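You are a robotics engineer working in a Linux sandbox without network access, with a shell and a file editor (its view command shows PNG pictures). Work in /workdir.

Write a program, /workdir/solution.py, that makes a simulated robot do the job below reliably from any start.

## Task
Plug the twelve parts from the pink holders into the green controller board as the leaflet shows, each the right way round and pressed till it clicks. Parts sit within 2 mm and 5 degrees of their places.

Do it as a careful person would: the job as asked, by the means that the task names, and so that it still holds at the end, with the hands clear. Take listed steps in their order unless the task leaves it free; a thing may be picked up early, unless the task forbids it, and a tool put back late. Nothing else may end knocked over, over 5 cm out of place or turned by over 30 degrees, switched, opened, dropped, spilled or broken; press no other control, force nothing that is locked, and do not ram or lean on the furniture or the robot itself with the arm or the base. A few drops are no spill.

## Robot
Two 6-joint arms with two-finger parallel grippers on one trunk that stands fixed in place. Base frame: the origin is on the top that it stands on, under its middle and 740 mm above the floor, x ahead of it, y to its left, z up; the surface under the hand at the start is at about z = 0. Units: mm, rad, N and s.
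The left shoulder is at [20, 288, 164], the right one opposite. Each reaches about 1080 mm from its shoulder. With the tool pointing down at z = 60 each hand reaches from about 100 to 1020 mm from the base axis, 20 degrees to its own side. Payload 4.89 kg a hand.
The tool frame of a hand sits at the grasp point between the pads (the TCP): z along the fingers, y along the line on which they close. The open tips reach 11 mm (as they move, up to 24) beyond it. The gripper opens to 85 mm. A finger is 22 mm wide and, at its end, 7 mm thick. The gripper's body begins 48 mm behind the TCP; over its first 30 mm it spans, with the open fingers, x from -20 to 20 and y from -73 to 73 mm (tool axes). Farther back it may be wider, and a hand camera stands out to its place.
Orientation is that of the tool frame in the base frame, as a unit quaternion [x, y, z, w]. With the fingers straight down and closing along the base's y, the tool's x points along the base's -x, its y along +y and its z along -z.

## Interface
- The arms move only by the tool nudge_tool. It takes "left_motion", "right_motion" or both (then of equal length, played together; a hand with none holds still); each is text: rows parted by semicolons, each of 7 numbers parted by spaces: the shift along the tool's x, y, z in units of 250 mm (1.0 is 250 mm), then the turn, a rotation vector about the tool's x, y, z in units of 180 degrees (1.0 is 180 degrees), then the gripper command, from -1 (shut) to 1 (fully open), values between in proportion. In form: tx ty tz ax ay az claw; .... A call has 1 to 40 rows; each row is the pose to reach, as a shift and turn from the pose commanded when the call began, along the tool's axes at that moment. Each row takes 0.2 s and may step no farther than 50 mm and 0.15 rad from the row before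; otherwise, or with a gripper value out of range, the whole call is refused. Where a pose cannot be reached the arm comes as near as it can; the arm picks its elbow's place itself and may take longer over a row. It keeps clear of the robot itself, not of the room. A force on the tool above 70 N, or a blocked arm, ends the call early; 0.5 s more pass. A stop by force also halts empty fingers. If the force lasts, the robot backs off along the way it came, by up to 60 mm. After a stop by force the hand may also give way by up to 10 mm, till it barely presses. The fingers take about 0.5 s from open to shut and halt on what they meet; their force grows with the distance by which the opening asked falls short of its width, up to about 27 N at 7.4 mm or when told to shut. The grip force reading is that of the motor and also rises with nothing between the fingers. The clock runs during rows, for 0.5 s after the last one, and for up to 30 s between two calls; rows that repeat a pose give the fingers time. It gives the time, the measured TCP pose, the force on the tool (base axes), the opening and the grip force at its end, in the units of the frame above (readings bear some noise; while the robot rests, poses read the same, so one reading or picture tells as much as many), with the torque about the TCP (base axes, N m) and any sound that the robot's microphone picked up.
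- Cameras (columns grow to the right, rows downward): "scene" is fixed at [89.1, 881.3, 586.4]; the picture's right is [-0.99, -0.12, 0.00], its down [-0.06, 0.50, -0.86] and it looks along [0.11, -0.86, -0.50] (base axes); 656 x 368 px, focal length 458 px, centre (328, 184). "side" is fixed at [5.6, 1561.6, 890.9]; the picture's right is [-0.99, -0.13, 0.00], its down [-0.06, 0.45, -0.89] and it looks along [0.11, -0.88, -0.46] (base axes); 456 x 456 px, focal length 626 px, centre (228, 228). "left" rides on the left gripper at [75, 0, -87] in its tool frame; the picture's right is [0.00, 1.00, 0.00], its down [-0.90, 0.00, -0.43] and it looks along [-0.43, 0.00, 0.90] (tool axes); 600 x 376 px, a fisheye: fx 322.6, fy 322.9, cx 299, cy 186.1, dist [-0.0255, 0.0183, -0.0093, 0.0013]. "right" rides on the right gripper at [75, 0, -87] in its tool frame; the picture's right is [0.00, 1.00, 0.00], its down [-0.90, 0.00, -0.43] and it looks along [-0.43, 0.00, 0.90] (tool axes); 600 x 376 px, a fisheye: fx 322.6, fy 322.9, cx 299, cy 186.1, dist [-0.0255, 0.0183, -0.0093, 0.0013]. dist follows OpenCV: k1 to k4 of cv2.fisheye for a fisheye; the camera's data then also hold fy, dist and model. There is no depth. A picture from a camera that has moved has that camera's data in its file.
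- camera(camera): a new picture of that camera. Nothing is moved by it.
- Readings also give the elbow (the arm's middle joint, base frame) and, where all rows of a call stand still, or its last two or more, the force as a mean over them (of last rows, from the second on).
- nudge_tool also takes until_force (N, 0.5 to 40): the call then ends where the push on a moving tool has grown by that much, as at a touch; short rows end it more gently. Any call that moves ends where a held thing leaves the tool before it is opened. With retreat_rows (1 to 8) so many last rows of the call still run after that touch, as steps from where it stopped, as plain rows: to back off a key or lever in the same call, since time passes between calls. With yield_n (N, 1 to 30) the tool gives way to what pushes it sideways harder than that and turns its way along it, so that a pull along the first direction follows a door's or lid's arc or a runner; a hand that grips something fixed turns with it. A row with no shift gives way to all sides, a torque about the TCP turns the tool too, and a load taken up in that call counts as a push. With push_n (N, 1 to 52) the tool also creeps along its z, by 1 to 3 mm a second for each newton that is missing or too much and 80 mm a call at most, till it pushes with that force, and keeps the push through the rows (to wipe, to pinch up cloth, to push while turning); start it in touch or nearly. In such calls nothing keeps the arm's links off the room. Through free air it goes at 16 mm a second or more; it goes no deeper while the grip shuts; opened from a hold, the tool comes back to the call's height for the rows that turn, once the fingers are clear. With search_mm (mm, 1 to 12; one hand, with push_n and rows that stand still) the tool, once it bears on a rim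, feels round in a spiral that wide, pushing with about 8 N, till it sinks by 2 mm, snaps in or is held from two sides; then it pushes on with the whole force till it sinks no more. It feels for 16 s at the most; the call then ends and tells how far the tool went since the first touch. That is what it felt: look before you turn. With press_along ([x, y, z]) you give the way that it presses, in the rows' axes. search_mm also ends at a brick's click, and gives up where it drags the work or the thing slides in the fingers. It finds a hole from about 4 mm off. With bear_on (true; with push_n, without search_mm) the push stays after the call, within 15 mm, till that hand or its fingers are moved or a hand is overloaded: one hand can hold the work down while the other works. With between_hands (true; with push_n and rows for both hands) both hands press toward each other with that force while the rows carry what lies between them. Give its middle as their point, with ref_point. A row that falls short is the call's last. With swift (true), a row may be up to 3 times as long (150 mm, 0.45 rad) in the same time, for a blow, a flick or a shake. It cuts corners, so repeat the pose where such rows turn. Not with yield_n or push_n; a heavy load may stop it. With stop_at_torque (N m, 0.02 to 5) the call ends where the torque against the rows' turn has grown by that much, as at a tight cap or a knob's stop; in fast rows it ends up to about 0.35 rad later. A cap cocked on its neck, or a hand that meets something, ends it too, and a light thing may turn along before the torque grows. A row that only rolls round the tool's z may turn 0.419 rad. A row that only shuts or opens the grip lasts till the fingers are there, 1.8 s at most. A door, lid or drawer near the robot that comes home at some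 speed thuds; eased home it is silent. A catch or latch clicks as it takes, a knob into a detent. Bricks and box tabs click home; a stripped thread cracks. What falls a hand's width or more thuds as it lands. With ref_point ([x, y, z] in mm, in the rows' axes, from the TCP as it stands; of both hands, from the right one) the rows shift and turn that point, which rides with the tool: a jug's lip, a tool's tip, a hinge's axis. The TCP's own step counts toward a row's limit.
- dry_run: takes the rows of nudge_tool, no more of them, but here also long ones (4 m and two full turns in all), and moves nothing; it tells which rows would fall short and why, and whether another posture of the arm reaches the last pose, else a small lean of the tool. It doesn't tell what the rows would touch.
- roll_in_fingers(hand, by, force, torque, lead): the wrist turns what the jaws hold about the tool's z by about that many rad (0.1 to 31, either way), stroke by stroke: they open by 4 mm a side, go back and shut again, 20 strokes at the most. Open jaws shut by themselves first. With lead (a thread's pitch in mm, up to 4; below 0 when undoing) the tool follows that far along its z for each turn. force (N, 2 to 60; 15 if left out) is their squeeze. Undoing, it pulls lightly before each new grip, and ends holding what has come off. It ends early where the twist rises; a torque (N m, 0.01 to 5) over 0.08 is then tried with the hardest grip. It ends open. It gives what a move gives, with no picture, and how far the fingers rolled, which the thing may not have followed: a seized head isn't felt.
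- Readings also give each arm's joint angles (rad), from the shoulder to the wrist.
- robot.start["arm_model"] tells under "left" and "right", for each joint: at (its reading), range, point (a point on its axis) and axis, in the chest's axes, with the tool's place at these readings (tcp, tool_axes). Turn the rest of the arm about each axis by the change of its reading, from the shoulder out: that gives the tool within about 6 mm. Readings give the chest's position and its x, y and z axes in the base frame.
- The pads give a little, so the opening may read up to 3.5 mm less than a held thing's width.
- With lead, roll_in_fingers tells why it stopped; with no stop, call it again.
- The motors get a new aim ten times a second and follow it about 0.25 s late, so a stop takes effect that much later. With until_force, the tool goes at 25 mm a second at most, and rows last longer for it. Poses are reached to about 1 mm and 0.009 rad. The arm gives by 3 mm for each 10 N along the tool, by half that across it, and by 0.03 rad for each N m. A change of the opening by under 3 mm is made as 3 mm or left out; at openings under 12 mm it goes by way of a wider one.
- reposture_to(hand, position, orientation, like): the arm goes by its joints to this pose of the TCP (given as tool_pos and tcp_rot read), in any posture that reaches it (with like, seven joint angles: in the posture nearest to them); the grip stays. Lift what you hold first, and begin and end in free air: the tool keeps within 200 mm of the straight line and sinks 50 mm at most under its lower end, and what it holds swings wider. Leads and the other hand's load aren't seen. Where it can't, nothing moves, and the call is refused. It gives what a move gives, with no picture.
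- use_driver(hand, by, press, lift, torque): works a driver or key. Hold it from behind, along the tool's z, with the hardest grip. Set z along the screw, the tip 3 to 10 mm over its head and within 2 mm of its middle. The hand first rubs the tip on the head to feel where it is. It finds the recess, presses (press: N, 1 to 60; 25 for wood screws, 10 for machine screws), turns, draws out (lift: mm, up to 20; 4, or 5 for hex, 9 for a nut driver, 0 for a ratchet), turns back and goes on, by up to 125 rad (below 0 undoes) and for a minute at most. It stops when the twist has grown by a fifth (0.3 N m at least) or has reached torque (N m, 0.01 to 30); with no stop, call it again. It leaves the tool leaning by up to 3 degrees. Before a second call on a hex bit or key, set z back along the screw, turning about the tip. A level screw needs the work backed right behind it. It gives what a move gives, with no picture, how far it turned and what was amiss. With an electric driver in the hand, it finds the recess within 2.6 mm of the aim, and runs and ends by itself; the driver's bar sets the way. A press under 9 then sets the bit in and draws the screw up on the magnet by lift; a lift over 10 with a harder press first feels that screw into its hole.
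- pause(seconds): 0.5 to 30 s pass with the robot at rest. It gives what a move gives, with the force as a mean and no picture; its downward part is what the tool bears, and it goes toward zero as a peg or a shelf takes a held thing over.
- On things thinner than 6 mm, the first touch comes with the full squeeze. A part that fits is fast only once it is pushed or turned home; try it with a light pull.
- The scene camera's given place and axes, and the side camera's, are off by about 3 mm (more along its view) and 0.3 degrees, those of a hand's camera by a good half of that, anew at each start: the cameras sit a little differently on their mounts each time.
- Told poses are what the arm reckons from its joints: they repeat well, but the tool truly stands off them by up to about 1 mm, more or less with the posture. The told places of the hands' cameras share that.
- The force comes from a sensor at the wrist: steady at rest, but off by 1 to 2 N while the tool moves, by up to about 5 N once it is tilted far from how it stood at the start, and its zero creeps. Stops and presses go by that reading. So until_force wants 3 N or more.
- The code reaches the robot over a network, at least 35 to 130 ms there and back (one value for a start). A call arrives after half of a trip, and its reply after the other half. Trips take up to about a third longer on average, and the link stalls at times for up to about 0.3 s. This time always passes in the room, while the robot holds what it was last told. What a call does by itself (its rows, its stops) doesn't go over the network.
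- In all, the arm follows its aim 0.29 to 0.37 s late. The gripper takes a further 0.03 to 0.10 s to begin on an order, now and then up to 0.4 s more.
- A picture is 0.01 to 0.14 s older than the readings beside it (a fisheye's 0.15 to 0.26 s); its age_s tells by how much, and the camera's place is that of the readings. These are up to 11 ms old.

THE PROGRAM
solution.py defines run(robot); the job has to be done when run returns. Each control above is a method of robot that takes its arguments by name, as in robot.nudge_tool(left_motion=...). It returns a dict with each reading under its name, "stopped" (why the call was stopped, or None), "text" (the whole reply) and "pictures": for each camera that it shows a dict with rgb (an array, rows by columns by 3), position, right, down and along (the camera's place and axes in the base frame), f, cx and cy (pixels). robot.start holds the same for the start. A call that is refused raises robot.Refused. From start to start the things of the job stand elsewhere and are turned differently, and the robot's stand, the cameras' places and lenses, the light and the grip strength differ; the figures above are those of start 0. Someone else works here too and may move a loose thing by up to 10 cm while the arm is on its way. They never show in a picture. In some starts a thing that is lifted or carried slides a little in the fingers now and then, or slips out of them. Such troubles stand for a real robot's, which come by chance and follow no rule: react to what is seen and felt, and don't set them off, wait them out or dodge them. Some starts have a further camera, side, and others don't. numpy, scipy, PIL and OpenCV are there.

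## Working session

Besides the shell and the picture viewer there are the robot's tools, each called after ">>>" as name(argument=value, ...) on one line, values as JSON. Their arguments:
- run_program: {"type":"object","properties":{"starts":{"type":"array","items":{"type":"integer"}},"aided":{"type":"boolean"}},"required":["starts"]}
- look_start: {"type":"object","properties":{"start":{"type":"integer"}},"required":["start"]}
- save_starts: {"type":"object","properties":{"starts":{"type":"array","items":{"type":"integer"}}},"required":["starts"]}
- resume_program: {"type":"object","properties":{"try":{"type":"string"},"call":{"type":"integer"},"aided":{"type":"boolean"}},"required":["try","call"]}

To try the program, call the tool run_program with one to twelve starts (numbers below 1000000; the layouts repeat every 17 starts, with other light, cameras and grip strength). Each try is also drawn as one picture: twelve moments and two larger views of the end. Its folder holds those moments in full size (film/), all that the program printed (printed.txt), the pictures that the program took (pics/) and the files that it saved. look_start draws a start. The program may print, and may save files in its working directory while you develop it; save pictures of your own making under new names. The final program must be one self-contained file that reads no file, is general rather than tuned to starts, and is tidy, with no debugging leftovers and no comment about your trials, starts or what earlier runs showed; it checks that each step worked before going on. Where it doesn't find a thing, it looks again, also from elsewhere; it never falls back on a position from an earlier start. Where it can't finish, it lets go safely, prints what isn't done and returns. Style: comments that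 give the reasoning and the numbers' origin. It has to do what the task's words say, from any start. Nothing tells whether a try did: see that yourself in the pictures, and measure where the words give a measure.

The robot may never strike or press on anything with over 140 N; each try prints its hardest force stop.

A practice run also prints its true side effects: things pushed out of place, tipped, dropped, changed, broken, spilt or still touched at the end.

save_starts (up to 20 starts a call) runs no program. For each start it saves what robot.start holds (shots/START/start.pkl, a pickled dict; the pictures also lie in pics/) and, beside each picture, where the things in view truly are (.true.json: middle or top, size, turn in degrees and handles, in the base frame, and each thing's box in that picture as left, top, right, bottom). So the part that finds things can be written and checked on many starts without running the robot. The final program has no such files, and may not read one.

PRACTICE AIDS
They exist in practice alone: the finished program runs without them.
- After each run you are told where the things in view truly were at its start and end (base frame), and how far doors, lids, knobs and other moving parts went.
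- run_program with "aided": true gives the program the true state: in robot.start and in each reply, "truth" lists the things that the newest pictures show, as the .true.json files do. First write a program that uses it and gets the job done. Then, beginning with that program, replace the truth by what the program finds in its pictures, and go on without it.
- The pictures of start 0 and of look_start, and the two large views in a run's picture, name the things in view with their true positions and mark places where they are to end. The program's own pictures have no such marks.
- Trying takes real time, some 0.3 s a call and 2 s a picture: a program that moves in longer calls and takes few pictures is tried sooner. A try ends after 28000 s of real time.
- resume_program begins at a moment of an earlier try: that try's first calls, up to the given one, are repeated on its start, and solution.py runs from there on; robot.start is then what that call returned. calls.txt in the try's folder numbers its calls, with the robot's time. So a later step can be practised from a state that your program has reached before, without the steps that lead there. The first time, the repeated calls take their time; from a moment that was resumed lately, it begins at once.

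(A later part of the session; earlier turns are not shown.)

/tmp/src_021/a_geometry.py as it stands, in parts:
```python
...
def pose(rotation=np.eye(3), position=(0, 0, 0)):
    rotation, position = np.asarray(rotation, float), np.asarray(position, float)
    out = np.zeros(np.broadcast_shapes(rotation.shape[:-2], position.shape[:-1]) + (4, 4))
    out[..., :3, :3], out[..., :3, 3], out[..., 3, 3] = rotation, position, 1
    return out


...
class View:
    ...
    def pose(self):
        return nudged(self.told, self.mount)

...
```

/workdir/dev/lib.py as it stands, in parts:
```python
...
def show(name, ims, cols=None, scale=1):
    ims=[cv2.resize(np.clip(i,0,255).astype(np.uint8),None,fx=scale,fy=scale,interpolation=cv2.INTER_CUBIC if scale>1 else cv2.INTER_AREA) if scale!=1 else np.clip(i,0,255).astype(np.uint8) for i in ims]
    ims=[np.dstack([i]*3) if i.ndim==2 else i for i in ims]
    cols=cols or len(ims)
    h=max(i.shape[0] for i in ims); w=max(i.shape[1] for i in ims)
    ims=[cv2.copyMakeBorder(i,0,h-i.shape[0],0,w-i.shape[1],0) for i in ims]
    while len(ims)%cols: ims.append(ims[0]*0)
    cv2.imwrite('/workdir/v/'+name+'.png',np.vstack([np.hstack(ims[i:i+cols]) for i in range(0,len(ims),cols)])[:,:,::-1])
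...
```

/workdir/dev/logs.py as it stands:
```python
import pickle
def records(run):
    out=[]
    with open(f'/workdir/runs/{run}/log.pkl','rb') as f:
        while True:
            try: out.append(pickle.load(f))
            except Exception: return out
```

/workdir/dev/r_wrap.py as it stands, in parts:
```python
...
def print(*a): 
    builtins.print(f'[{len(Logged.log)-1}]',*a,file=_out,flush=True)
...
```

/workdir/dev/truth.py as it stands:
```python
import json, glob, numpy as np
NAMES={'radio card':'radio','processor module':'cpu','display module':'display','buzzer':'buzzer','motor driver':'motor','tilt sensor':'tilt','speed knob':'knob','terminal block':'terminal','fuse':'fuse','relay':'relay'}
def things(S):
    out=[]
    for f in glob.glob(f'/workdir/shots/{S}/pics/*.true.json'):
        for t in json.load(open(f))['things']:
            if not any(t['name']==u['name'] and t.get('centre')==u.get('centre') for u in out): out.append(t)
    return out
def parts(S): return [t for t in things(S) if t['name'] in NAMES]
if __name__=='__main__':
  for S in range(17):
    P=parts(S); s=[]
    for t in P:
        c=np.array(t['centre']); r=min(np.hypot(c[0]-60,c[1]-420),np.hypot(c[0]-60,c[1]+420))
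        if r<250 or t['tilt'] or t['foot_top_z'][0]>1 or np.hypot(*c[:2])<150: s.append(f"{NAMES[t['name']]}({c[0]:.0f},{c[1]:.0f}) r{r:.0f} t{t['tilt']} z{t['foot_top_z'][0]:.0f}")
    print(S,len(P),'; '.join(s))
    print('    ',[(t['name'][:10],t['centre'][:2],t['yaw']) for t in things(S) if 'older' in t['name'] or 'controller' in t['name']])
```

```bash
cd /workdir; cat dev/lib.py; sed -n 405,425p runs/022_start13/calls.txt | cut -c1-200
```

```text
import glob, pickle, sys, time, os, re
for _f in sorted(glob.glob('/workdir/src/[a-y]_*.py')):
    exec(compile(open(_f).read(), _f, 'exec'))
np.set_printoptions(precision=2, suppress=True, linewidth=200)
sys.path.insert(0, '/workdir/dev')
def show(name, ims, cols=None, scale=1):
    ims=[cv2.resize(np.clip(i,0,255).astype(np.uint8),None,fx=scale,fy=scale,interpolation=cv2.INTER_CUBIC if scale>1 else cv2.INTER_AREA) if scale!=1 else np.clip(i,0,255).astype(np.uint8) for i in ims]
    ims=[np.dstack([i]*3) if i.ndim==2 else i for i in ims]
    cols=cols or len(ims)
    h=max(i.shape[0] for i in ims); w=max(i.shape[1] for i in ims)
    ims=[cv2.copyMakeBorder(i,0,h-i.shape[0],0,w-i.shape[1],0) for i in ims]
    while len(ims)%cols: ims.append(ims[0]*0)
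    cv2.imwrite('/workdir/v/'+name+'.png',np.vstack([np.hstack(ims[i:i+cols]) for i in range(0,len(ims),cols)])[:,:,::-1])
class Replay:
    """stands in for the robot: gives the readings of a log"""
    class Refused(Exception): pass
    def __init__(s,log): s.start=log[0][2]
def load_views(run, mounts=None):
    """(tag, arm, view, truth) for each picture of a logged run"""
    log=pickle.load(open(f'/workdir/runs/{run}/log.pkl','rb')); rob=Replay(log); cell=Cell(rob); out=[]
    for tag,k,r in log:
        if 'left_tool_pos' in r: cell.readings=r
        for name,pic in r.get('pictures',{}).items():
            if name in SIDES:
                arm=next(a for a in cell.arms if a.name==name)
                rob.camera=lambda camera,r=r: r
                v=arm.look(); v.tool=arm.tool; v.gap=arm.gap
            else:
                v=View(pic); cell.mask_robot(v)
            v.tag=tag; v.name=name; v.truth=r.get('truth'); out.append(v)
    return cell,out
def ortho(v,G):
    px=v.project(G); return sample(v.rgb,px), v.shows(px)&((G-v.eye)@v.pose[:3,2]>0)
from truth import NAMES
def crop(v,c,size=50,px=200,up=None):
    """virtual pinhole view at point c"""
    z=unit(c-v.eye); x=unit(np.cross(z,up if up is not None else -v.pose[:3,1])); y=np.cross(z,x)
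    g=(np.arange(px)-px/2+.5)*size/px
    G=c+g[None,:,None]*x+g[:,None,None]*y; p=v.project(G).astype(np.float32)
    return cv2.remap(v.rgb,p[...,0],p[...,1],cv2.INTER_CUBIC), (lambda P: (lambda Q: np.stack([Q@x,Q@y],-1)*px/size+px/2-.5)(v.eye+(P-v.eye)*(length(c-v.eye)/((P-v.eye)@z))[...,None]-c))
def part_sets(V):
    out={}
    for v in V:
        m=re.search(r'part (\w+) (-?\d+) (-?\d+)',v.tag)
        if m:
            c=np.array([float(m[2]),float(m[3])]); T=[t for t in v.truth if t['name'] in NAMES and length(t['centre'][:2]-c)<6]
            e=out.setdefault(m[0],[m[1],None,[]]); e[2].append(v)
            if T: e[1]=T[0]
    return [e for e in out.values() if e[1]]
RUNS=['015_start%d'%s for s in (18,19,24,26,31,33)]
def prepared(run, verbose=False):
    cell,V=load_views(run); b=Bench(); casts={}
    for v in V:
        if v.name=='side': continue
        casts[v.name]=balance(v,casts.get(v.name))
        if 'part' not in v.tag and 'board' not in v.tag: b.add(v)
    g=[T for T in b.rectangles(b.green,BOARD_HALF) if T[0,3]<600][0]
    B=[v for v in V if 'board' in v.tag]; T=rough_board(min(B,key=lambda v:length(v.eye-g[:3,3])),g)
    B+=[v for v in V if 'survey' in v.tag]
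    T,share=fit_board(B,T,(5,5,.3,.03),[a.mount for a in cell.arms],reaches=(5,4,3,2,2,1.5,1.5))
    if verbose:
        print(run,T[:3,3],np.degrees(np.arctan2(T[1,0],T[0,0])).round(2),round(share,2),*[a.mount*(1,1,1,57.3,57.3,57.3) for a in cell.arms])
        print('   ',*[ (lambda r:f'{v.name[0]} {offset(T,r[0])[[0,1]]} {r[1]:.2f}')(fit_board([v],T,(3,3,.01,.01))) for v in B[:6]])
    b.board=T; b.update(); return cell,V,b
def fatten(v):
    if not hasattr(v,'smooth'):
        v.rgb=v.rgb.astype(np.float32); v.smooth=cv2.GaussianBlur(v.rgb,(0,0),0.7); v.colours=(log_colours(v.smooth)+v.cast).astype(np.float32)
    return v
def dataset(run):
    return pickle.load(open(f'/tmp/{run}.pkl','rb'))
def overlay(v,shape,T,c,size=52,px=200):
    im,pr=crop(v,c,size,px); im=im.clip(0,255).astype(np.uint8).copy()
    s=((v.eye-place(T,shape.middle[None])[0])@T[:3,:3]@SIGHTS.T).argmax()
    for p in pr(place(T,shape.edge_points[shape.edge_weights[s]>0])): cv2.circle(im,tuple(np.rint(p*4).astype(int)),2,(0,255,255),-1,cv2.LINE_AA,2)
    m=(shape.print_weights[s]>0)&(np.abs(shape.pattern)>.62)
    for p in pr(place(T,shape.print_points[m])).astype(int):
        if 0<=p.min() and p.max()<px: im[p[1],p[0]]=(255,0,255)
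    return im
def describe(T): return np.degrees(np.arctan2(T[1,0],T[0,0])), np.degrees(np.arccos(T[2,2].clip(-1,1)))
from logs import records
class Session:
    """a logged run: views by call number, with the mounts and the board fitted as in the run"""
    def __init__(s,run):
        s.run=run; s.log=records(run); s.rob=Replay(s.log); s.cell=Cell(s.rob)
        for arm in s.cell.arms: arm.frame=arm.view(s.log[0][2]['pictures'][arm.name])
        f=f'/tmp/sess_{run}.pkl'
        if not os.path.exists(f):
            b=Bench(); S=[s.view(i) for i in s.calls('map_bench/see/look')][:9]; B=[s.view(i) for i in s.calls('measure_board/see/look')]
            for v in S: b.add(v)
            g=[T for T in b.rectangles(b.green,BOARD_HALF) if T[0,3]<600][0]
            T,share=fit_board(B+S,rough_board(min(B,key=lambda v:length(v.eye-g[:3,3])),g),(5,5,.3,.03),[a.mount for a in s.cell.arms],reaches=(5,4,3,2,2,1.5,1.5))
            pickle.dump((T,[a.mount for a in s.cell.arms]),open(f,'wb'))
        s.board,m=pickle.load(open(f,'rb'))
        for a,x in zip(s.cell.arms,m): a.mount[:]=x
    def calls(s,tag): return [i for i,(n,k,r) in enumerate(s.log) if tag in n]
    def at(s,i):
        s.cell.readings=next(r for n,k,r in s.log[i::-1] if 'left_tool_pos' in r)
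    def view(s,i):
        s.at(i); (name,pic),=s.log[i][2]['pictures'].items(); arm=next(a for a in s.cell.arms if a.name==name)
        v=arm.view(pic); v.tool=arm.tool; v.truth=s.log[i][2].get('truth'); v.rgb=pic['rgb'].astype(np.float32); return v
405 899.6 s camera
406 900.8 s nudge_tool
407 902.8 s nudge_tool
408 904.2 s nudge_tool
409 906.1 s nudge_tool
410 910.1 s nudge_tool
411 911.3 s nudge_tool
412 912.9 s nudge_tool
413 914.8 s nudge_tool
414 916.6 s nudge_tool
415 916.6 s camera
416 920.9 s nudge_tool
417 920.9 s camera
418 924.4 s nudge_tool
419 924.4 s camera
420 928.8 s nudge_tool
421 932.4 s nudge_tool
422 935.7 s nudge_tool
423 935.8 s camera
424 939.3 s nudge_tool
425 942.8 s nudge_tool
```

```bash
cd /workdir; cat dev/t_see.py; cat > dev/t_calls.py <<'E'
from lib import *
from logs import records
log=records(sys.argv[1])
for i in range(int(sys.argv[2]),int(sys.argv[3])+1):
    n,k,r=log[i]
    if 'left_tool_pos' not in r or n.startswith('camera'): print(i,n); continue
    side='left' if 'left_motion' in k else 'right'
    T=pose(Rotation.from_quat(r[side+'_tcp_rot']).as_matrix(),r[side+'_tool_pos'])
    print(i,n[11:],side,len(k.get(side+'_motion','').split(';')),T[:3,3],'z',T[:3,2],'x',T[:3,0],'gap',r[side+'_finger_gap'],'F',r[side+'_force'],'q',np.delete(r[side+'_joint angles'],2),(r['stopped'] or '')[:40],r.get('heard') or '')
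E
python dev/t_calls.py 022_start13 407 412; python dev/t_calls.py 022_start13 550 557; for c in 94 185 273 364 688; do python dev/t_calls.py 022_start13 $((c-1)) $c; done; python dev/t_see.py 022_start13 592,-216,12 423 426 428 431 460 462
```

```text
import sys; sys.path.insert(0,'/workdir/dev')
from lib import *
# usage: t_see.py run x y z call...
S=Session(sys.argv[1]); ims=[]
args=sys.argv[2:]; c=None
for a in args:
    if ',' in a: c=np.array([float(x) for x in a.split(',')]); continue
    i=int(a); i=max(j for j in S.calls('look') if j<=i and 'pictures' in S.log[j][2])
    v=S.view(i); ims.append(crop(v,c,56,220)[0])
show('see',ims,5)
407 work_on/work/pick/slide right 3 [ 479.3 -301.8   26.9] z [ 0.61 -0.37 -0.7 ] x [-0.6   0.36 -0.71] gap 38.0 F [0.6, -3.5, 0.4] q [0.25 0.53 2.57 3.71 2.1  0.62]  
408 work_on/work/pick/set_opening right 3 [ 479.3 -301.8   27.1] z [ 0.61 -0.37 -0.7 ] x [-0.6   0.36 -0.71] gap 28.0 F [1.3, -3.4, 0.4] q [0.25 0.53 2.57 3.71 2.1  0.62]  
409 pick/lift/reach/slide right 6 [ 479.4 -301.5   71.7] z [ 0.61 -0.37 -0.7 ] x [-0.6   0.36 -0.71] gap 28.0 F [1.3, -3.4, -0.8] q [0.25 0.34 2.57 3.52 2.1  0.62]  
410 carry/come_over/go/go_joints right 17 [ 469.6 -315.8   85.1] z [ 0.28  0.15 -0.95] x [-0.27  0.96  0.07] gap 28.0 F [0.5, -1.3, 0.6] q [-0.2  -0.07  2.5   2.69  1.37  1.13]  
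411 carry/come_over/go/go_joints right 17 [ 467.8 -314.5   92.8] z [ 0.26  0.31 -0.91] x [-0.09  0.95  0.3 ] gap 0.0 F [0.2, -1.6, 0.9] q [-0.31 -0.1   2.5   2.56  1.18  1.24] stopped in row 4 (right hand): the held  
412 work/recover/let_go/set_opening right 3 [ 467.8 -314.6   92.7] z [ 0.26  0.32 -0.91] x [-0.09  0.95  0.3 ] gap 38.0 F [0.3, -1.5, 0.8] q [-0.31 -0.1   2.5   2.56  1.18  1.24]  
550 fill_socket/work_on/shove/slide right 2 [ 612.7 -231.2   44.3] z [ 0.26  0.43 -0.86] x [-0.43 -0.75 -0.5 ] gap 0.0 F [0.6, -1.7, 3.9] q [-0.1   0.4   2.16  2.79  1.1  -1.09]  
551 work_on/shove/reach/slide right 4 [ 612.4 -231.3   88.4] z [ 0.26  0.43 -0.87] x [-0.43 -0.75 -0.5 ] gap 0.0 F [0.4, -2.3, 0.5] q [-0.1   0.3   2.13  2.67  1.1  -1.09]  
552 examine/see/set_opening right 3 [ 612.5 -231.4   88.3] z [ 0.26  0.43 -0.87] x [-0.43 -0.75 -0.5 ] gap 84.8 F [0.1, -2.1, 0.7] q [-0.1   0.3   2.13  2.67  1.1  -1.09]  
553 examine/see/go/go_joints right 18 [ 608.1 -241.3  212. ] z [ 0.11  0.22 -0.97] x [-0.8   0.6   0.04] gap 84.8 F [0.4, -0.9, 0.9] q [-0.01  0.14  1.83  2.07  1.35  0.65]  
554 examine/see/go/go_joints right 17 [ 600.3 -251.2   70.9] z [-0. -0. -1.] x [ 0.5   0.87 -0.  ] gap 84.8 F [0.7, 0.2, 0.3] q [0.07 0.36 1.9  2.26 1.57 2.16]  
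555 camera:work_on/part_for/examine/see/look
556 examine/see/go/go_joints right 21 [ 643.3 -293.5  109.1] z [ 0.31  0.02 -0.95] x [-0.38  0.92 -0.11] gap 84.8 F [0.5, -1.9, 0.4] q [-0.02  0.29  2.02  2.63  1.54  1.15] stopped in row 12 (right hand): the forc 
557 examine/see/go/go_joints right 7 [ 622.9 -268.9   58.6] z [ 0.23 -0.13 -0.97] x [-0.84  0.48 -0.26] gap 84.8 F [1.0, -0.9, 0.1] q [0.09 0.38 2.01 2.61 1.72 0.6 ]  
93 pick/lift/reach/slide left 6 [ 247.8 -348.1   88.3] z [-0.04 -0.14 -0.99] x [-0.24 -0.96  0.15] gap 26.0 F [0.2, -0.4, -0.6] q [1.13 0.75 1.23 2.09 1.47 2.46]  
94 carry/come_over/go/go_joints left 18 [ 264.5 -314.3   91.1] z [-0.02 -0.1  -0.99] x [-0.59 -0.8   0.09] gap 0.0 F [-0.2, -0.3, -0.2] q [1.1  0.7  1.31 2.09 1.5  2.04] stopped in row 5 (left hand): the held t 
184 pick/lift/reach/slide right 6 [ 269.7 -438.6   78.2] z [-0.26  0.04 -0.97] x [ 0.95 -0.15 -0.26] gap 23.6 F [-0.6, 1.3, -1.2] q [-0.62 -0.47  2.6   1.89  1.69  2.69]  
185 carry/come_over/go/go_joints right 18 [ 319.3 -374.2   77.3] z [-0.11 -0.01 -0.99] x [ 0.44  0.9  -0.06] gap 0.0 F [-0.1, 0.1, -0.3] q [-0.32 -0.39  2.58  2.09  1.61  1.72] stopped in row 16 (right hand): the held 
272 pick/lift/reach/slide left 6 [129.7 103.2  77.8] z [-0. -0. -1.] x [ 0.67  0.75 -0.  ] gap 22.0 F [0.4, 0.4, 0.1] q [ 0.93 -0.24  2.52  2.29  1.57 -1.37]  
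273 carry/come_over/go/go_joints left 16 [170.8  63.6  89. ] z [-0.   -0.01 -1.  ] x [-0.5   0.86 -0.  ] gap 0.0 F [0.0, 0.5, 0.1] q [ 0.9  -0.12  2.4   2.28  1.57 -0.14] stopped in row 16 (left hand): the held  
363 carry/come_over/go/go_joints left 20 [ 331.  -204.5   85.1] z [ 0. -0. -1.] x [-1.    0.08 -0.  ] gap 22.0 F [1.2, 0.2, 0.1] q [0.96 0.56 1.53 2.1  1.57 0.89]  
364 carry/come_over/go/go_joints left 19 [ 298.8 -169.8   90.3] z [ 0. -0. -1.] x [-0.05  1.   -0.  ] gap 0.0 F [0.4, 0.6, 0.4] q [ 0.97  0.47  1.67  2.14  1.57 -0.55] stopped in row 18 (left hand): the held  
687 pick/lift/reach/slide left 6 [ 71.8 129.1  78.3] z [ 0. -0. -1.] x [ 0.44  0.9  -0.  ] gap 15.2 F [0.0, 0.3, -0.3] q [ 1.05 -0.36  2.6   2.24  1.57 -0.97]  
688 carry/come_over/go/go_joints left 8 [163.9  68.   92.7] z [-0.  0. -1.] x [ 0.15  0.99 -0.  ] gap 0.0 F [-0.1, 0.1, 0.2] q [ 0.91 -0.14  2.4   2.26  1.57 -0.81] stopped in row 5 (left hand): the held t 
```

View /workdir/v/see.png

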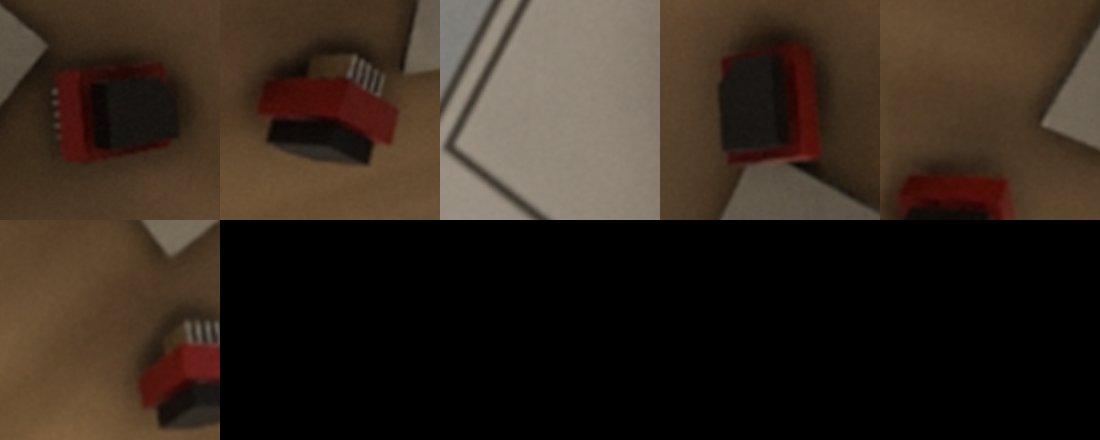

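```bash
cd /workdir; cat > dev/t_full.py <<'E'
from lib import *
from logs import records
log=records(sys.argv[1]); ims=[]
for a in sys.argv[2:]:
    i=int(a); i=max(j for j in range(i+1) if 'pictures' in log[j][2]); ims.append(list(log[i][2]['pictures'].values())[0]['rgb'])
show('full',ims,2)
E
python dev/t_full.py 022_start13 415 419 428 555 558 560
```

```text
(no output)
```

View /workdir/v/full.png

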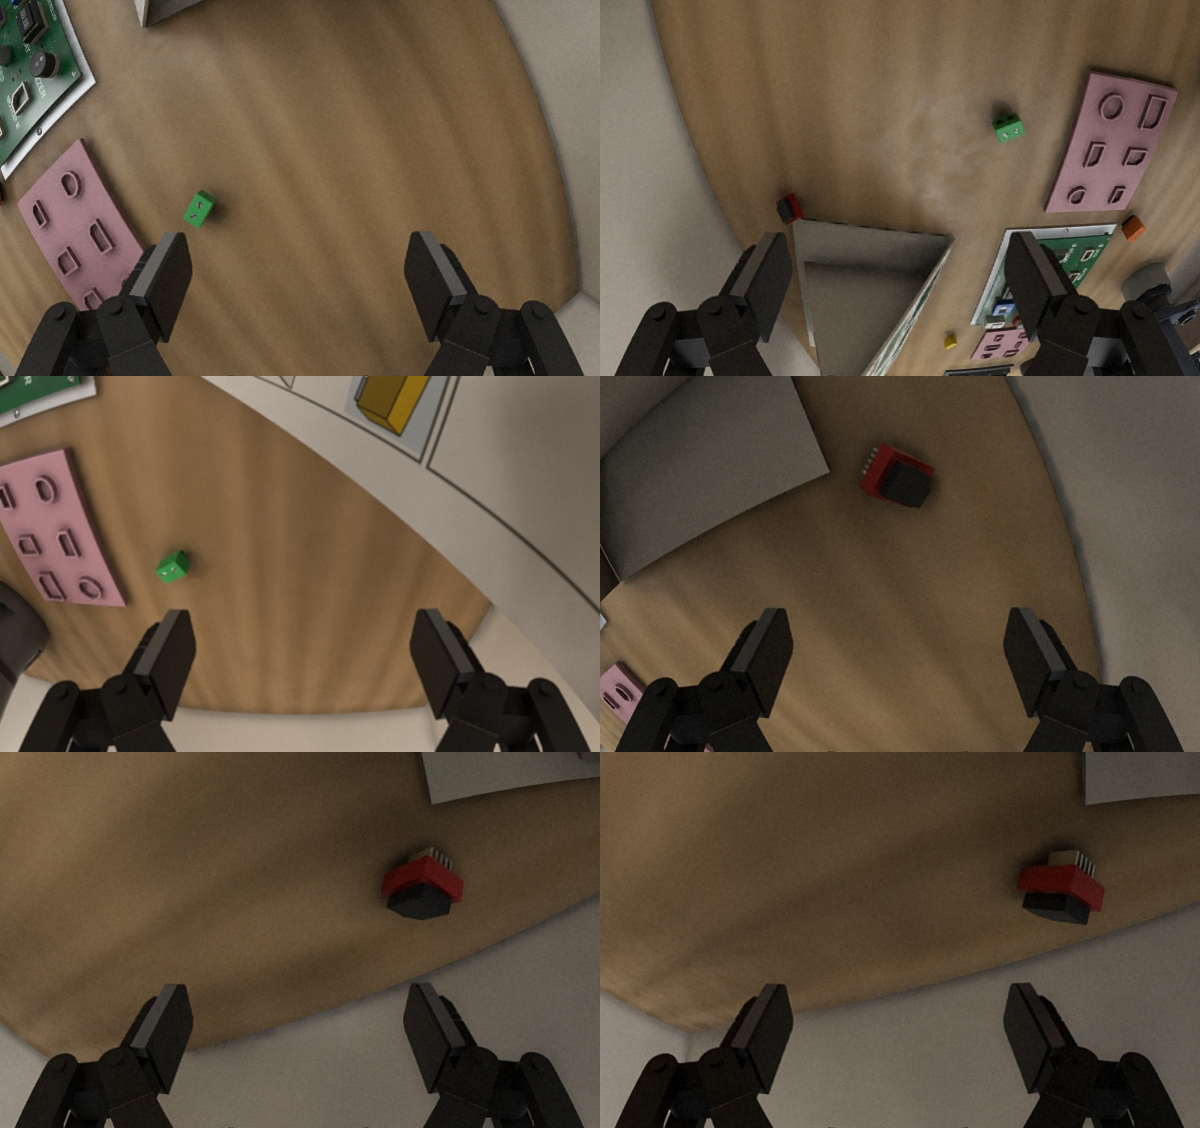

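```bash
cd /workdir; for r in runs/019* runs/02*; do echo $r $(grep -c "STOPPED.*held thing" $r/out.txt) slid $(grep -cE "slid [1-9]" $r/out.txt) moved $(grep -c "TROUBLE.*has moved" $r/out.txt) short $(grep -c "short" $r/out.txt); done; awk -F'[][]' '$2>=262 && $2<=300' runs/022_start33/out.txt | cut -c1-190;  python dev/t_calls.py 022_start33 268 292
```

```text
runs/019_start1 1 slid 0 moved 0 short 0
runs/019_start14 0 slid 0 moved 0 short 0
runs/019_start16 0 slid 0 moved 0 short 3
runs/019_start2 2 slid 0 moved 0 short 0
runs/020_start3 0 slid 1 moved 0 short 0
runs/020_start33 1 slid 0 moved 0 short 0
runs/020_start4 2 slid 3 moved 12 short 2
runs/020_start5 0 slid 0 moved 0 short 0
runs/020_start6 0 slid 0 moved 0 short 0
runs/020_start7 0 slid 2 moved 0 short 0
runs/021_start10 2 slid 0 moved 1 short 0
runs/021_start11 4 slid 1 moved 1 short 0
runs/021_start12 4 slid 3 moved 0 short 0
runs/021_start4 0 slid 0 moved 0 short 0
runs/021_start8 2 slid 2 moved 0 short 0
runs/021_start9 0 slid 0 moved 0 short 0
runs/022_start0 0 slid 0 moved 0 short 0
runs/022_start13 6 slid 0 moved 0 short 2
runs/022_start15 0 slid 0 moved 0 short 0
runs/022_start16 0 slid 1 moved 0 short 0
runs/022_start33 0 slid 1 moved 0 short 12
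runs/022_start9 0 slid 0 moved 0 short 5
[263] ('motor', 87, 3) 617.3
[268]    examine motor n2 [ 280.7 -352.7   22. ] yaw -91 z 1.00 c 0.53 lead 0.16
[268]       truth [('motor', [279.0, -352.0, 22.0], -91.0, 0)]
[268]    move left cost 2.7 plugs True width 22.0 play 5.0 lean 0 tilt 0 goal tilt 0 [ 314. -127.   14.]
[272]    recover from: the left hand stopped 388 mm short (None)
[273] TROUBLE the left hand stopped 388 mm short (None)
[273]    move left cost 2.7 plugs True width 22.0 play 5.0 lean 0 tilt 0 goal tilt 0 [ 314. -127.   14.]
[275]    recover from: the left hand stopped 388 mm short (None)
[276] TROUBLE the left hand stopped 388 mm short (None)
[276]    move left cost 2.7 plugs True width 28.0 play 5.0 lean 0 tilt 0 goal tilt 0 [ 314. -127.   14.]
[278]    recover from: the left hand stopped 388 mm short (None)
[279] TROUBLE the left hand stopped 388 mm short (None)
[279]    move left cost 2.7 plugs True width 28.0 play 5.0 lean 0 tilt 0 goal tilt 0 [ 314. -127.   14.]
[281]    recover from: the left hand stopped 212 mm short (None)
[282] TROUBLE the left hand stopped 212 mm short (None)
[282]    move left cost 5.4 plugs True width 28.0 play 5.0 lean 8 tilt 8 goal tilt 8 [ 314. -127.   14.]
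[284]    recover from: the left hand stopped 386 mm short (None)
[285] TROUBLE the left hand stopped 386 mm short (None)
[285]    move left cost 5.4 plugs True width 28.0 play 5.0 lean 8 tilt 8 goal tilt 8 [ 314. -127.   14.]
[287]    recover from: the left hand stopped 215 mm short (None)
[288] TROUBLE the left hand stopped 215 mm short (None)
[299]    found in 3
268 camera:work_on/part_for/examine/see/look
269 work_on/work/pick/set_opening left 3 [-53.4 124.2 690.8] z [-0.  0. -1.] x [-0.07  1.    0.  ] gap 45.3 F [-0.4, -1.0, -0.4] q [ 1.5   0.    0.5   0.5   1.57 -0.  ]  
270 pick/come_over/make_way/go_joints right 18 [ 209.2 -284.5  615.9] z [ 0.01  0.   -1.  ] x [-1.   -0.   -0.01] gap 85.2 F [0.5, 1.0, -0.5] q [ 0.01 -0.46  1.11  0.65  1.57  0.01]  
271 pick/come_over/go/go_joints left 15 [  57.7 -231.3  384.9] z [-0.06  0.14 -0.99] x [0.78 0.62 0.04] gap 45.3 F [-0.2, 0.7, 0.0] q [ 1.36  0.47  0.86  1.18  1.54 -1.11]  
272 pick/come_over/go/go_joints left 14 [  60.2 -233.   383.6] z [-0.06  0.13 -0.99] x [0.78 0.62 0.04] gap 45.3 F [-0.6, 0.0, 0.4] q [ 1.35  0.47  0.85  1.18  1.54 -1.12]  
273 work/recover/let_go/set_opening left 3 [  60.1 -233.   383.5] z [-0.06  0.13 -0.99] x [0.78 0.62 0.04] gap 55.2 F [-0.9, 0.0, 0.1] q [ 1.35  0.47  0.85  1.18  1.54 -1.12]  
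274 work_on/work/pick/set_opening left 3 [  60.1 -233.   383.5] z [-0.06  0.13 -0.99] x [0.78 0.62 0.04] gap 45.3 F [-0.6, 0.0, 0.2] q [ 1.35  0.47  0.85  1.18  1.54 -1.12]  
275 pick/come_over/go/go_joints left 22 [  60.1 -233.   383.5] z [-0.06  0.13 -0.99] x [0.78 0.62 0.04] gap 45.3 F [-0.6, -0.1, 0.5] q [ 1.35  0.47  0.85  1.18  1.54 -1.12]  
276 work/recover/let_go/set_opening left 3 [  60.1 -233.1  383.5] z [-0.06  0.13 -0.99] x [0.78 0.62 0.04] gap 55.2 F [-0.8, 0.0, 0.2] q [ 1.35  0.47  0.85  1.18  1.54 -1.12]  
277 work_on/work/pick/set_opening left 3 [  60.1 -233.1  383.4] z [-0.06  0.13 -0.99] x [0.78 0.62 0.04] gap 45.3 F [-0.7, 0.0, 0.5] q [ 1.35  0.47  0.85  1.18  1.54 -1.12]  
278 pick/come_over/go/go_joints left 12 [  60.1 -233.1  383.4] z [-0.06  0.13 -0.99] x [0.78 0.62 0.04] gap 45.3 F [-0.8, 0.0, 0.3] q [ 1.35  0.47  0.85  1.18  1.54 -1.12]  
279 work/recover/let_go/set_opening left 3 [  60.1 -233.1  383.4] z [-0.06  0.13 -0.99] x [0.78 0.62 0.04] gap 55.2 F [-0.8, -0.1, 0.3] q [ 1.35  0.47  0.85  1.18  1.54 -1.12]  
280 work_on/work/pick/set_opening left 3 [  60.1 -233.1  383.4] z [-0.06  0.13 -0.99] x [0.78 0.62 0.04] gap 45.3 F [-0.8, 0.1, 0.4] q [ 1.35  0.47  0.85  1.18  1.54 -1.12]  
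281 pick/come_over/go/go_joints left 17 [  60.1 -233.1  383.4] z [-0.06  0.13 -0.99] x [0.78 0.62 0.04] gap 45.3 F [-0.7, 0.0, 0.4] q [ 1.35  0.47  0.85  1.18  1.54 -1.12]  
282 work/recover/let_go/set_opening left 3 [  60.1 -233.1  383.3] z [-0.06  0.13 -0.99] x [0.78 0.62 0.04] gap 55.2 F [-0.8, -0.1, 0.4] q [ 1.35  0.47  0.85  1.18  1.54 -1.12]  
283 work_on/work/pick/set_opening left 3 [  60.1 -233.1  383.3] z [-0.06  0.13 -0.99] x [0.78 0.62 0.04] gap 45.3 F [-1.0, -0.1, 0.4] q [ 1.35  0.47  0.85  1.18  1.54 -1.12]  
284 pick/come_over/go/go_joints left 12 [  60.1 -233.1  383.3] z [-0.06  0.13 -0.99] x [0.78 0.62 0.04] gap 45.3 F [-0.7, 0.1, 0.5] q [ 1.35  0.47  0.85  1.18  1.54 -1.12]  
285 work/recover/let_go/set_opening left 3 [  60.1 -233.1  383.3] z [-0.06  0.13 -0.99] x [0.78 0.62 0.04] gap 55.2 F [-0.7, -0.1, 0.5] q [ 1.35  0.47  0.85  1.18  1.54 -1.12]  
286 work_on/work/pick/set_opening left 3 [  60.1 -233.1  383.2] z [-0.06  0.13 -0.99] x [0.78 0.62 0.04] gap 45.3 F [-0.8, 0.3, 0.7] q [ 1.35  0.47  0.85  1.18  1.54 -1.12]  
287 pick/come_over/go/go_joints left 17 [  60.1 -233.1  383.2] z [-0.06  0.13 -0.99] x [0.78 0.62 0.04] gap 45.3 F [-0.8, 0.0, 0.5] q [ 1.35  0.47  0.85  1.18  1.54 -1.12]  
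288 work/recover/let_go/set_opening left 3 [  60.1 -233.2  383.2] z [-0.06  0.13 -0.99] x [0.78 0.62 0.04] gap 55.2 F [-0.7, 0.1, 0.5] q [ 1.35  0.47  0.85  1.18  1.54 -1.12]  
289 searches/see/make_way/go_joints left 15 [226.6 -81.9 516.6] z [-0.05  0.03 -1.  ] x [0.21 0.98 0.02] gap 55.2 F [0.0, -0.7, -0.4] q [ 0.98  0.18  0.91  1.03  1.55 -0.8 ]  
290 searches/see/make_way/go_joints left 15 [212.1 285.1 617.1] z [ 0. -0. -1.] x [-1.  0. -0.] gap 55.2 F [0.5, -1.2, 0.4] q [ 0.   -0.45  1.1   0.65  1.57  0.  ]  
291 searches/see/go/go_joints right 12 [ 321.9 -353.8  236.4] z [-0.26  0.   -0.97] x [-0.97  0.    0.26] gap 85.2 F [-1.4, -0.1, -1.7] q [-0.21 -0.44  2.15  1.45  1.62 -0.21]  
292 camera:work_on/part_for/seek/searches/see/look
```

```bash
cd /workdir; python dev/t_calls.py 022_start9 122 127;python dev/t_calls.py 022_start9 139 143; awk -F'[][]' '$2>=385 && $2<=402' runs/022_start9/out.txt | cut -c1-190; python dev/t_calls.py 022_start9 391 399; awk -F'[][]' '$2>=66 && $2<=110' runs/022_start16/out.txt | cut -c1-190
```

```text
122 camera:seek/searches/survey/map_bench/see/look
123 map_bench/see/make_way/go_joints left 7 [-53.7 122.5 690.4] z [ 0.01  0.   -1.  ] x [-0.07  1.    0.  ] gap 85.1 F [0.5, -0.7, 0.5] q [1.51 0.   0.5  0.5  1.58 0.01]  
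124 map_bench/see/go/go_joints right 17 [-86.1 146.5 122.5] z [ 0.13 -0.23 -0.97] x [ 0.49 -0.83  0.26] gap 85.1 F [0.9, -0.7, -0.5] q [ 1.64  0.44  1.58  1.78  1.69 -0.45]  
125 camera:seek/searches/survey/map_bench/see/look
126 map_bench/see/go/go_joints right 16 [-22.7  90.3 381.5] z [ 0.01 -0.26 -0.96] x [ 0.16 -0.95  0.26] gap 85.1 F [-0.2, -0.4, -0.9] q [ 1.49  0.19  1.23  1.15  1.6  -0.24]  
127 map_bench/see/go/go_joints right 9 [ 110.  -108.7  189.6] z [ 0.   -0.26 -0.97] x [ 0.01 -0.97  0.26] gap 85.1 F [0.2, -0.4, -0.3] q [ 1.08 -0.27  2.17  1.67  1.7  -0.48]  
139 map_bench/see/go/go_joints right 7 [ 210.  -312.5   96.5] z [-0.43 -0.26 -0.86] x [-0.75 -0.44  0.5 ] gap 85.1 F [-0.9, -0.5, 0.9] q [ 0.13 -0.34  2.48  1.65  1.77 -0.35]  
140 camera:seek/searches/survey/map_bench/see/look
141 map_bench/see/make_way/go_joints right 17 [ 297.  -443.3  651.3] z [ 0.  0. -1.] x [-0.77  0.64  0.  ] gap 85.1 F [0.3, -0.8, -0.1] q [-0.69 -0.3   0.9   0.6   1.57  0.  ]  
142 map_bench/see/go/go_joints left 17 [214.   18.5 385.9] z [-0.69  0.05 -0.72] x [-0.52  0.66  0.55] gap 85.1 F [-2.7, -0.1, -0.4] q [ 0.65  0.09  1.39  0.8   1.18 -0.23]  
143 map_bench/see/go/go_joints left 16 [107.5  84.2 300.3] z [ 0.2   0.88 -0.44] x [0.31 0.37 0.88] gap 85.1 F [0.6, 1.5, 0.8] q [ 1.32  0.24  1.55  0.72  1.99 -0.44]  
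[388]    examine relay n2 [  70.  -303.5   14.3] yaw 138 z 1.00 c 0.54 lead 0.13
[388]       truth [('relay', [71.0, -302.0, 14.0], 138.0, 0)]
[388]    move left cost 8.9 plugs False width 29.0 play 5.0 lean 45 tilt 45 goal tilt 45 [ 482. -328.    0.]
[393]    recover from: the left hand stopped 7 mm short (None)
[394] TROUBLE the left hand stopped 7 mm short (None)
[394]    move left cost 8.9 plugs False width 29.0 play 5.0 lean 45 tilt 45 goal tilt 45 [ 482. -328.    0.]
[396]    recover from: the left hand stopped 2 mm short (None)
[397] TROUBLE the left hand stopped 2 mm short (None)
[397]    move right cost 19.3 plugs False width 29.0 play 5.0 lean 60 tilt 60 goal tilt 30 [ 489. -316.    9.]
[402]    hover 0.64 [ 0.35 -0.51  0.    0.   -0.   -0.85]
391 pick/come_over/make_way/go_joints right 12 [ -52.2 -122.1  691.6] z [-0. -0. -1.] x [-0.07 -1.    0.  ] gap 85.1 F [-0.2, 0.0, -0.2] q [1.5  0.01 0.49 0.49 1.57 0.  ]  
392 pick/come_over/go/go_joints left 20 [  37.6 -251.6  299.4] z [-0.38 -0.1  -0.92] x [-0.91  0.21  0.36] gap 45.2 F [-1.4, 0.0, -0.2] q [1.25 0.35 1.32 1.65 1.16 1.06]  
393 pick/come_over/go/go_joints left 19 [  80.8 -293.    84.6] z [-0.47 -0.52 -0.71] x [-0.48 -0.53  0.7 ] gap 45.2 F [-1.5, -0.1, -0.2] q [1.12 0.59 1.84 2.79 0.86 2.09]  
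394 work/recover/let_go/set_opening left 3 [  80.8 -292.9   84.5] z [-0.47 -0.52 -0.71] x [-0.48 -0.52  0.71] gap 55.1 F [-1.2, 0.3, 0.2] q [1.12 0.59 1.84 2.79 0.86 2.09]  
395 work_on/work/pick/set_opening left 3 [  80.8 -292.9   84.5] z [-0.47 -0.52 -0.71] x [-0.48 -0.52  0.71] gap 45.2 F [-1.3, -0.2, 0.1] q [1.12 0.59 1.84 2.79 0.86 2.09]  
396 pick/come_over/go/go_joints left 13 [  80.4 -292.1   83.1] z [-0.47 -0.53 -0.71] x [-0.8  -0.09  0.6 ] gap 45.2 F [-1.6, 0.1, -0.2] q [1.12 0.59 1.84 2.79 0.86 1.54]  
397 work/recover/let_go/set_opening left 3 [  80.4 -292.1   83. ] z [-0.47 -0.52 -0.71] x [-0.79 -0.09  0.6 ] gap 55.1 F [-1.5, -0.1, -0.4] q [1.12 0.59 1.84 2.79 0.86 1.54]  
398 work_on/work/pick/set_opening right 3 [ -52.1 -122.   691.5] z [-0.   -0.01 -1.  ] x [-0.08 -1.    0.01] gap 45.2 F [0.0, -0.1, -0.1] q [1.49 0.01 0.49 0.49 1.57 0.  ]  
399 pick/come_over/make_way/go_joints left 13 [419.6 -64.4 394.2] z [-0.05 -0.39 -0.92] x [-0.98 -0.15  0.11] gap 55.1 F [-0.1, -0.5, -0.3] q [0.56 0.07 1.47 1.72 1.21 0.76]  
[66]    hover 0.69 [-0.11  0.42  0.24  0.01  0.41 -0.73]
[68]    down [-0.14  0.19  0.03 -0.    0.   -0.  ] None
[69]    gap 33.9 of 34.0 force [ 1.2 -0.5  2. ] 24.4
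[75]    held 0.60 slid 0.0 [ 1.14 -0.75 -0.  ] [ 0.   0.6 -0. ]
[75]    board 0.69 [-0.16 -0.06 -0.    0.    0.    0.  ]
[76]    aim [0.24 0.26 9.1 ]
[77]    push [4.04 0.46 3.7 ] [-3.2  4.4  2.2] None [[3.4, 0.4, -3.2]] 
[77]    recover from: the cpu doesn't go in
[83]    held 0.73 slid 0.0 [-0.16  1.44  0.  ] [0.  0.4 0. ]
[85]    set down [ 0.4 -0.2  0.7] [-0.2 -1.1  1.3]
[88] TROUBLE the cpu doesn't go in
[93]    examine cpu n2 [506.2 319.4   9. ] yaw 29 z 1.00 c 0.79 lead 0.44
[96]    examine cpu n3 [506.2 319.4   9. ] yaw 29 z 1.00 c 0.74 lead 0.42
[98]    examine cpu n4 [506.3 319.3   9. ] yaw 29 z 1.00 c 0.74 lead 0.42
[98]       truth [('cpu', [506.0, 319.0, 8.0], 29.0, 0)]
[98]    move left cost 2.1 plugs True width 34.0 play 5.0 lean 0 tilt 0 goal tilt 0 [363. -11.  13.]
[102]    hover 0.82 [ 0.08  0.32  0.   -0.   -0.    0.75]
[104]    down [-0.46  0.32 -0.2  -0.   -0.01 -0.  ] None
[105]    gap 33.9 of 34.0 force [ 0.3 -0.8  0.1] 25.0
[110]    held 0.61 slid 0.0 [ 0.21 -0.75 -0.  ] [ 0.  -0.2 -0. ]
[110]    board 0.70 [-0.27  0.11 -0.    0.    0.    0.  ]
```

```bash
cd /workdir; cat dev/t_trap.py | head -30; cat dev/r_dry.py | head -50; grep -h -m3 -i "dry\|fall short" runs/*/printed.txt | head -8 | cut -c1-400
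```

```text
import sys; sys.path.insert(0,'/workdir/dev')
from lib import *
S=Session('021_start9'); b=Bench(); sc=Scene(S.cell); sc.bench=b; sc.board=S.board
first=True
for i in [i for i in S.calls('map_bench/see/look') if i<456]:
    if i in (min(j for j in S.calls('map_bench/see/look') if j>272),min(j for j in S.calls('map_bench/see/look') if j>385)): b.fade()
    b.add(S.view(i)); b.board=S.board; b.update(); S.cell.room=b.room(); sc.map_heights()
    if i>425 or i in(24,26): print(i,'walls',S.cell.room.back_wall,S.cell.room.right_wall,[ (a.name[0],a.joints,a.air_clearances(a.joints[None]).round()[0]) for a in S.cell.arms])
for i in range(440,460): 
    S.at(i); print(i,S.log[i][0][-50:],[a.joints for a in S.cell.arms])
pickle.dump(b,open('/tmp/b9.pkl','wb'))
show('flat',[b.flat*255.,(b.wood/(b.seen+1e-9))*255],2,2)


import pickle, time, re
def run(robot):
    cell=Cell(robot); cell.room.back_wall=690; cell.room.right_wall=min(cell.room.right_wall,-590)
    L,R=cell.arms; seed=int(abs(L.tool[0,3])*10); rng=np.random.default_rng(seed); out=[]; t0=time.time()
    for arm in cell.arms:
        T=arm.tool; T[2,3]=max(T[2,3],350); arm.slide(T,40)
    R.go_joints(PARKS[0])
    def raw(q):
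        balls=arm_balls(-1,q); a,b=OWN_PAIRS
        own=(length(balls[:,a]-balls[:,b])-BALL_RADII[a]-BALL_RADII[b]).min(-1)
        return np.stack([own,ball_gap(balls,BALL_RADII,POLE_BALLS[:,:3],POLE_BALLS[:,3]),R.clearance_to_other(q)+SELF_MARGIN])
    for pi,park in enumerate(PARKS):
        R.go_joints(PARKS[0]); L.go_joints(park); R.go(pose(turn('z',rad(0))@DOWN,(400,-150,360)))
        q0=R.joints; n=0
        while n<45:
            kind=n%3 if pi<2 else 2*(n%3>0)
            r=rng.uniform(80,330); a=rng.uniform(-2,2)
            p=[np.array([60+r*np.cos(a),-420+r*np.sin(a)]),np.array([rng.uniform(0,150),rng.uniform(-150,150)]),np.array([60+r*np.cos(a),420+r*np.sin(a)])][kind]
            T=pose(turn('z',rng.uniform(-np.pi,np.pi))@turn('y',rng.normal(0,.45))@turn('x',rng.normal(0,.1))@DOWN,(*p,rng.uniform(25,110) if rng.random()<.75 else rng.uniform(100,500)))
            q1=joints_for(-1,T)
            if not (np.isfinite(q1).all() and (q1>JOINT_RANGE[:,0]).all() and (q1<JOINT_RANGE[:,1]+(0,0,.06,0,0,0)).all()): continue
            Q=np.linspace(q0,q1,400); c=raw(Q); m=c.min(0)
            if m.min()>15 or c[:,np.argmax(m<15)].argmin()!=kind: continue
            W=tool_at(-1,Q); W=W[:,:3,3]-242*W[:,:3,2]
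            if length(W[:,:2]-(60,-420)).min()<160: continue
            i0=np.argmax(m<(60 if kind else 35)); i1=np.argmax(m<-12) if m.min()<-12 else 399
            if i0<10: continue
            idx=np.r_[np.linspace(0,i0,11)[1:-1],np.linspace(i0,i1,31)].astype(int)
            steps=offset(R.tool,tool_at(-1,Q[idx]))/(250,250,250,np.pi,np.pi,np.pi)
            try: rep=robot.dry_run(right_motion='; '.join(' '.join(f'{v:.6f}' for v in (*s,1)) for s in steps))
            except robot.Refused as e: continue
            out.append((Q[idx],L.joints,kind,rep['text'])); n+=1
        pickle.dump(out,open('dry.pkl','wb'))
        if time.time()-t0>420: break
    print(len(out),time.time()-t0)
[259, 290, 30] [-0.02 -0.44  2.79  2.35  1.57 -0.02] {'stopped': None, 'text': "left hand would fall short: row 1 (row 1: the arm would meet the robot's body; short by 14.0 mm and 0.0 rad; no clear posture reaches the last pose from here; it does with the tool turned by [-0.192, 0.192, 0.0] rad about the base axes)", 'left hand would fall short': "row 1 (row 1: the arm would meet the robot's body;
[200, 400, 30] [-1.1  -1.62  2.86  1.23  1.57  0.47] {'stopped': None, 'text': "left hand would fall short: row 1 (row 1: the arm would meet the robot's body; short by 132.0 mm and 0.506 rad; no clear posture reaches the last pose from here)", 'left hand would fall short': "row 1 (row 1: the arm would meet the robot's body; short by 132.0 mm and 0.506 rad; no clear posture reaches the last pose fr
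[60, 50, 30] [1.2  0.03 2.48 2.51 1.57 1.2 ] {'stopped': None, 'text': "left hand would fall short: row 1 (row 1: the arm would meet the robot's body; short by 10.0 mm and 0.0 rad; no clear posture reaches the last pose from here)", 'left hand would fall short': "row 1 (row 1: the arm would meet the robot's body; short by 10.0 mm and 0.0 rad; no clear posture reaches the last pose from here)", 'tr
```

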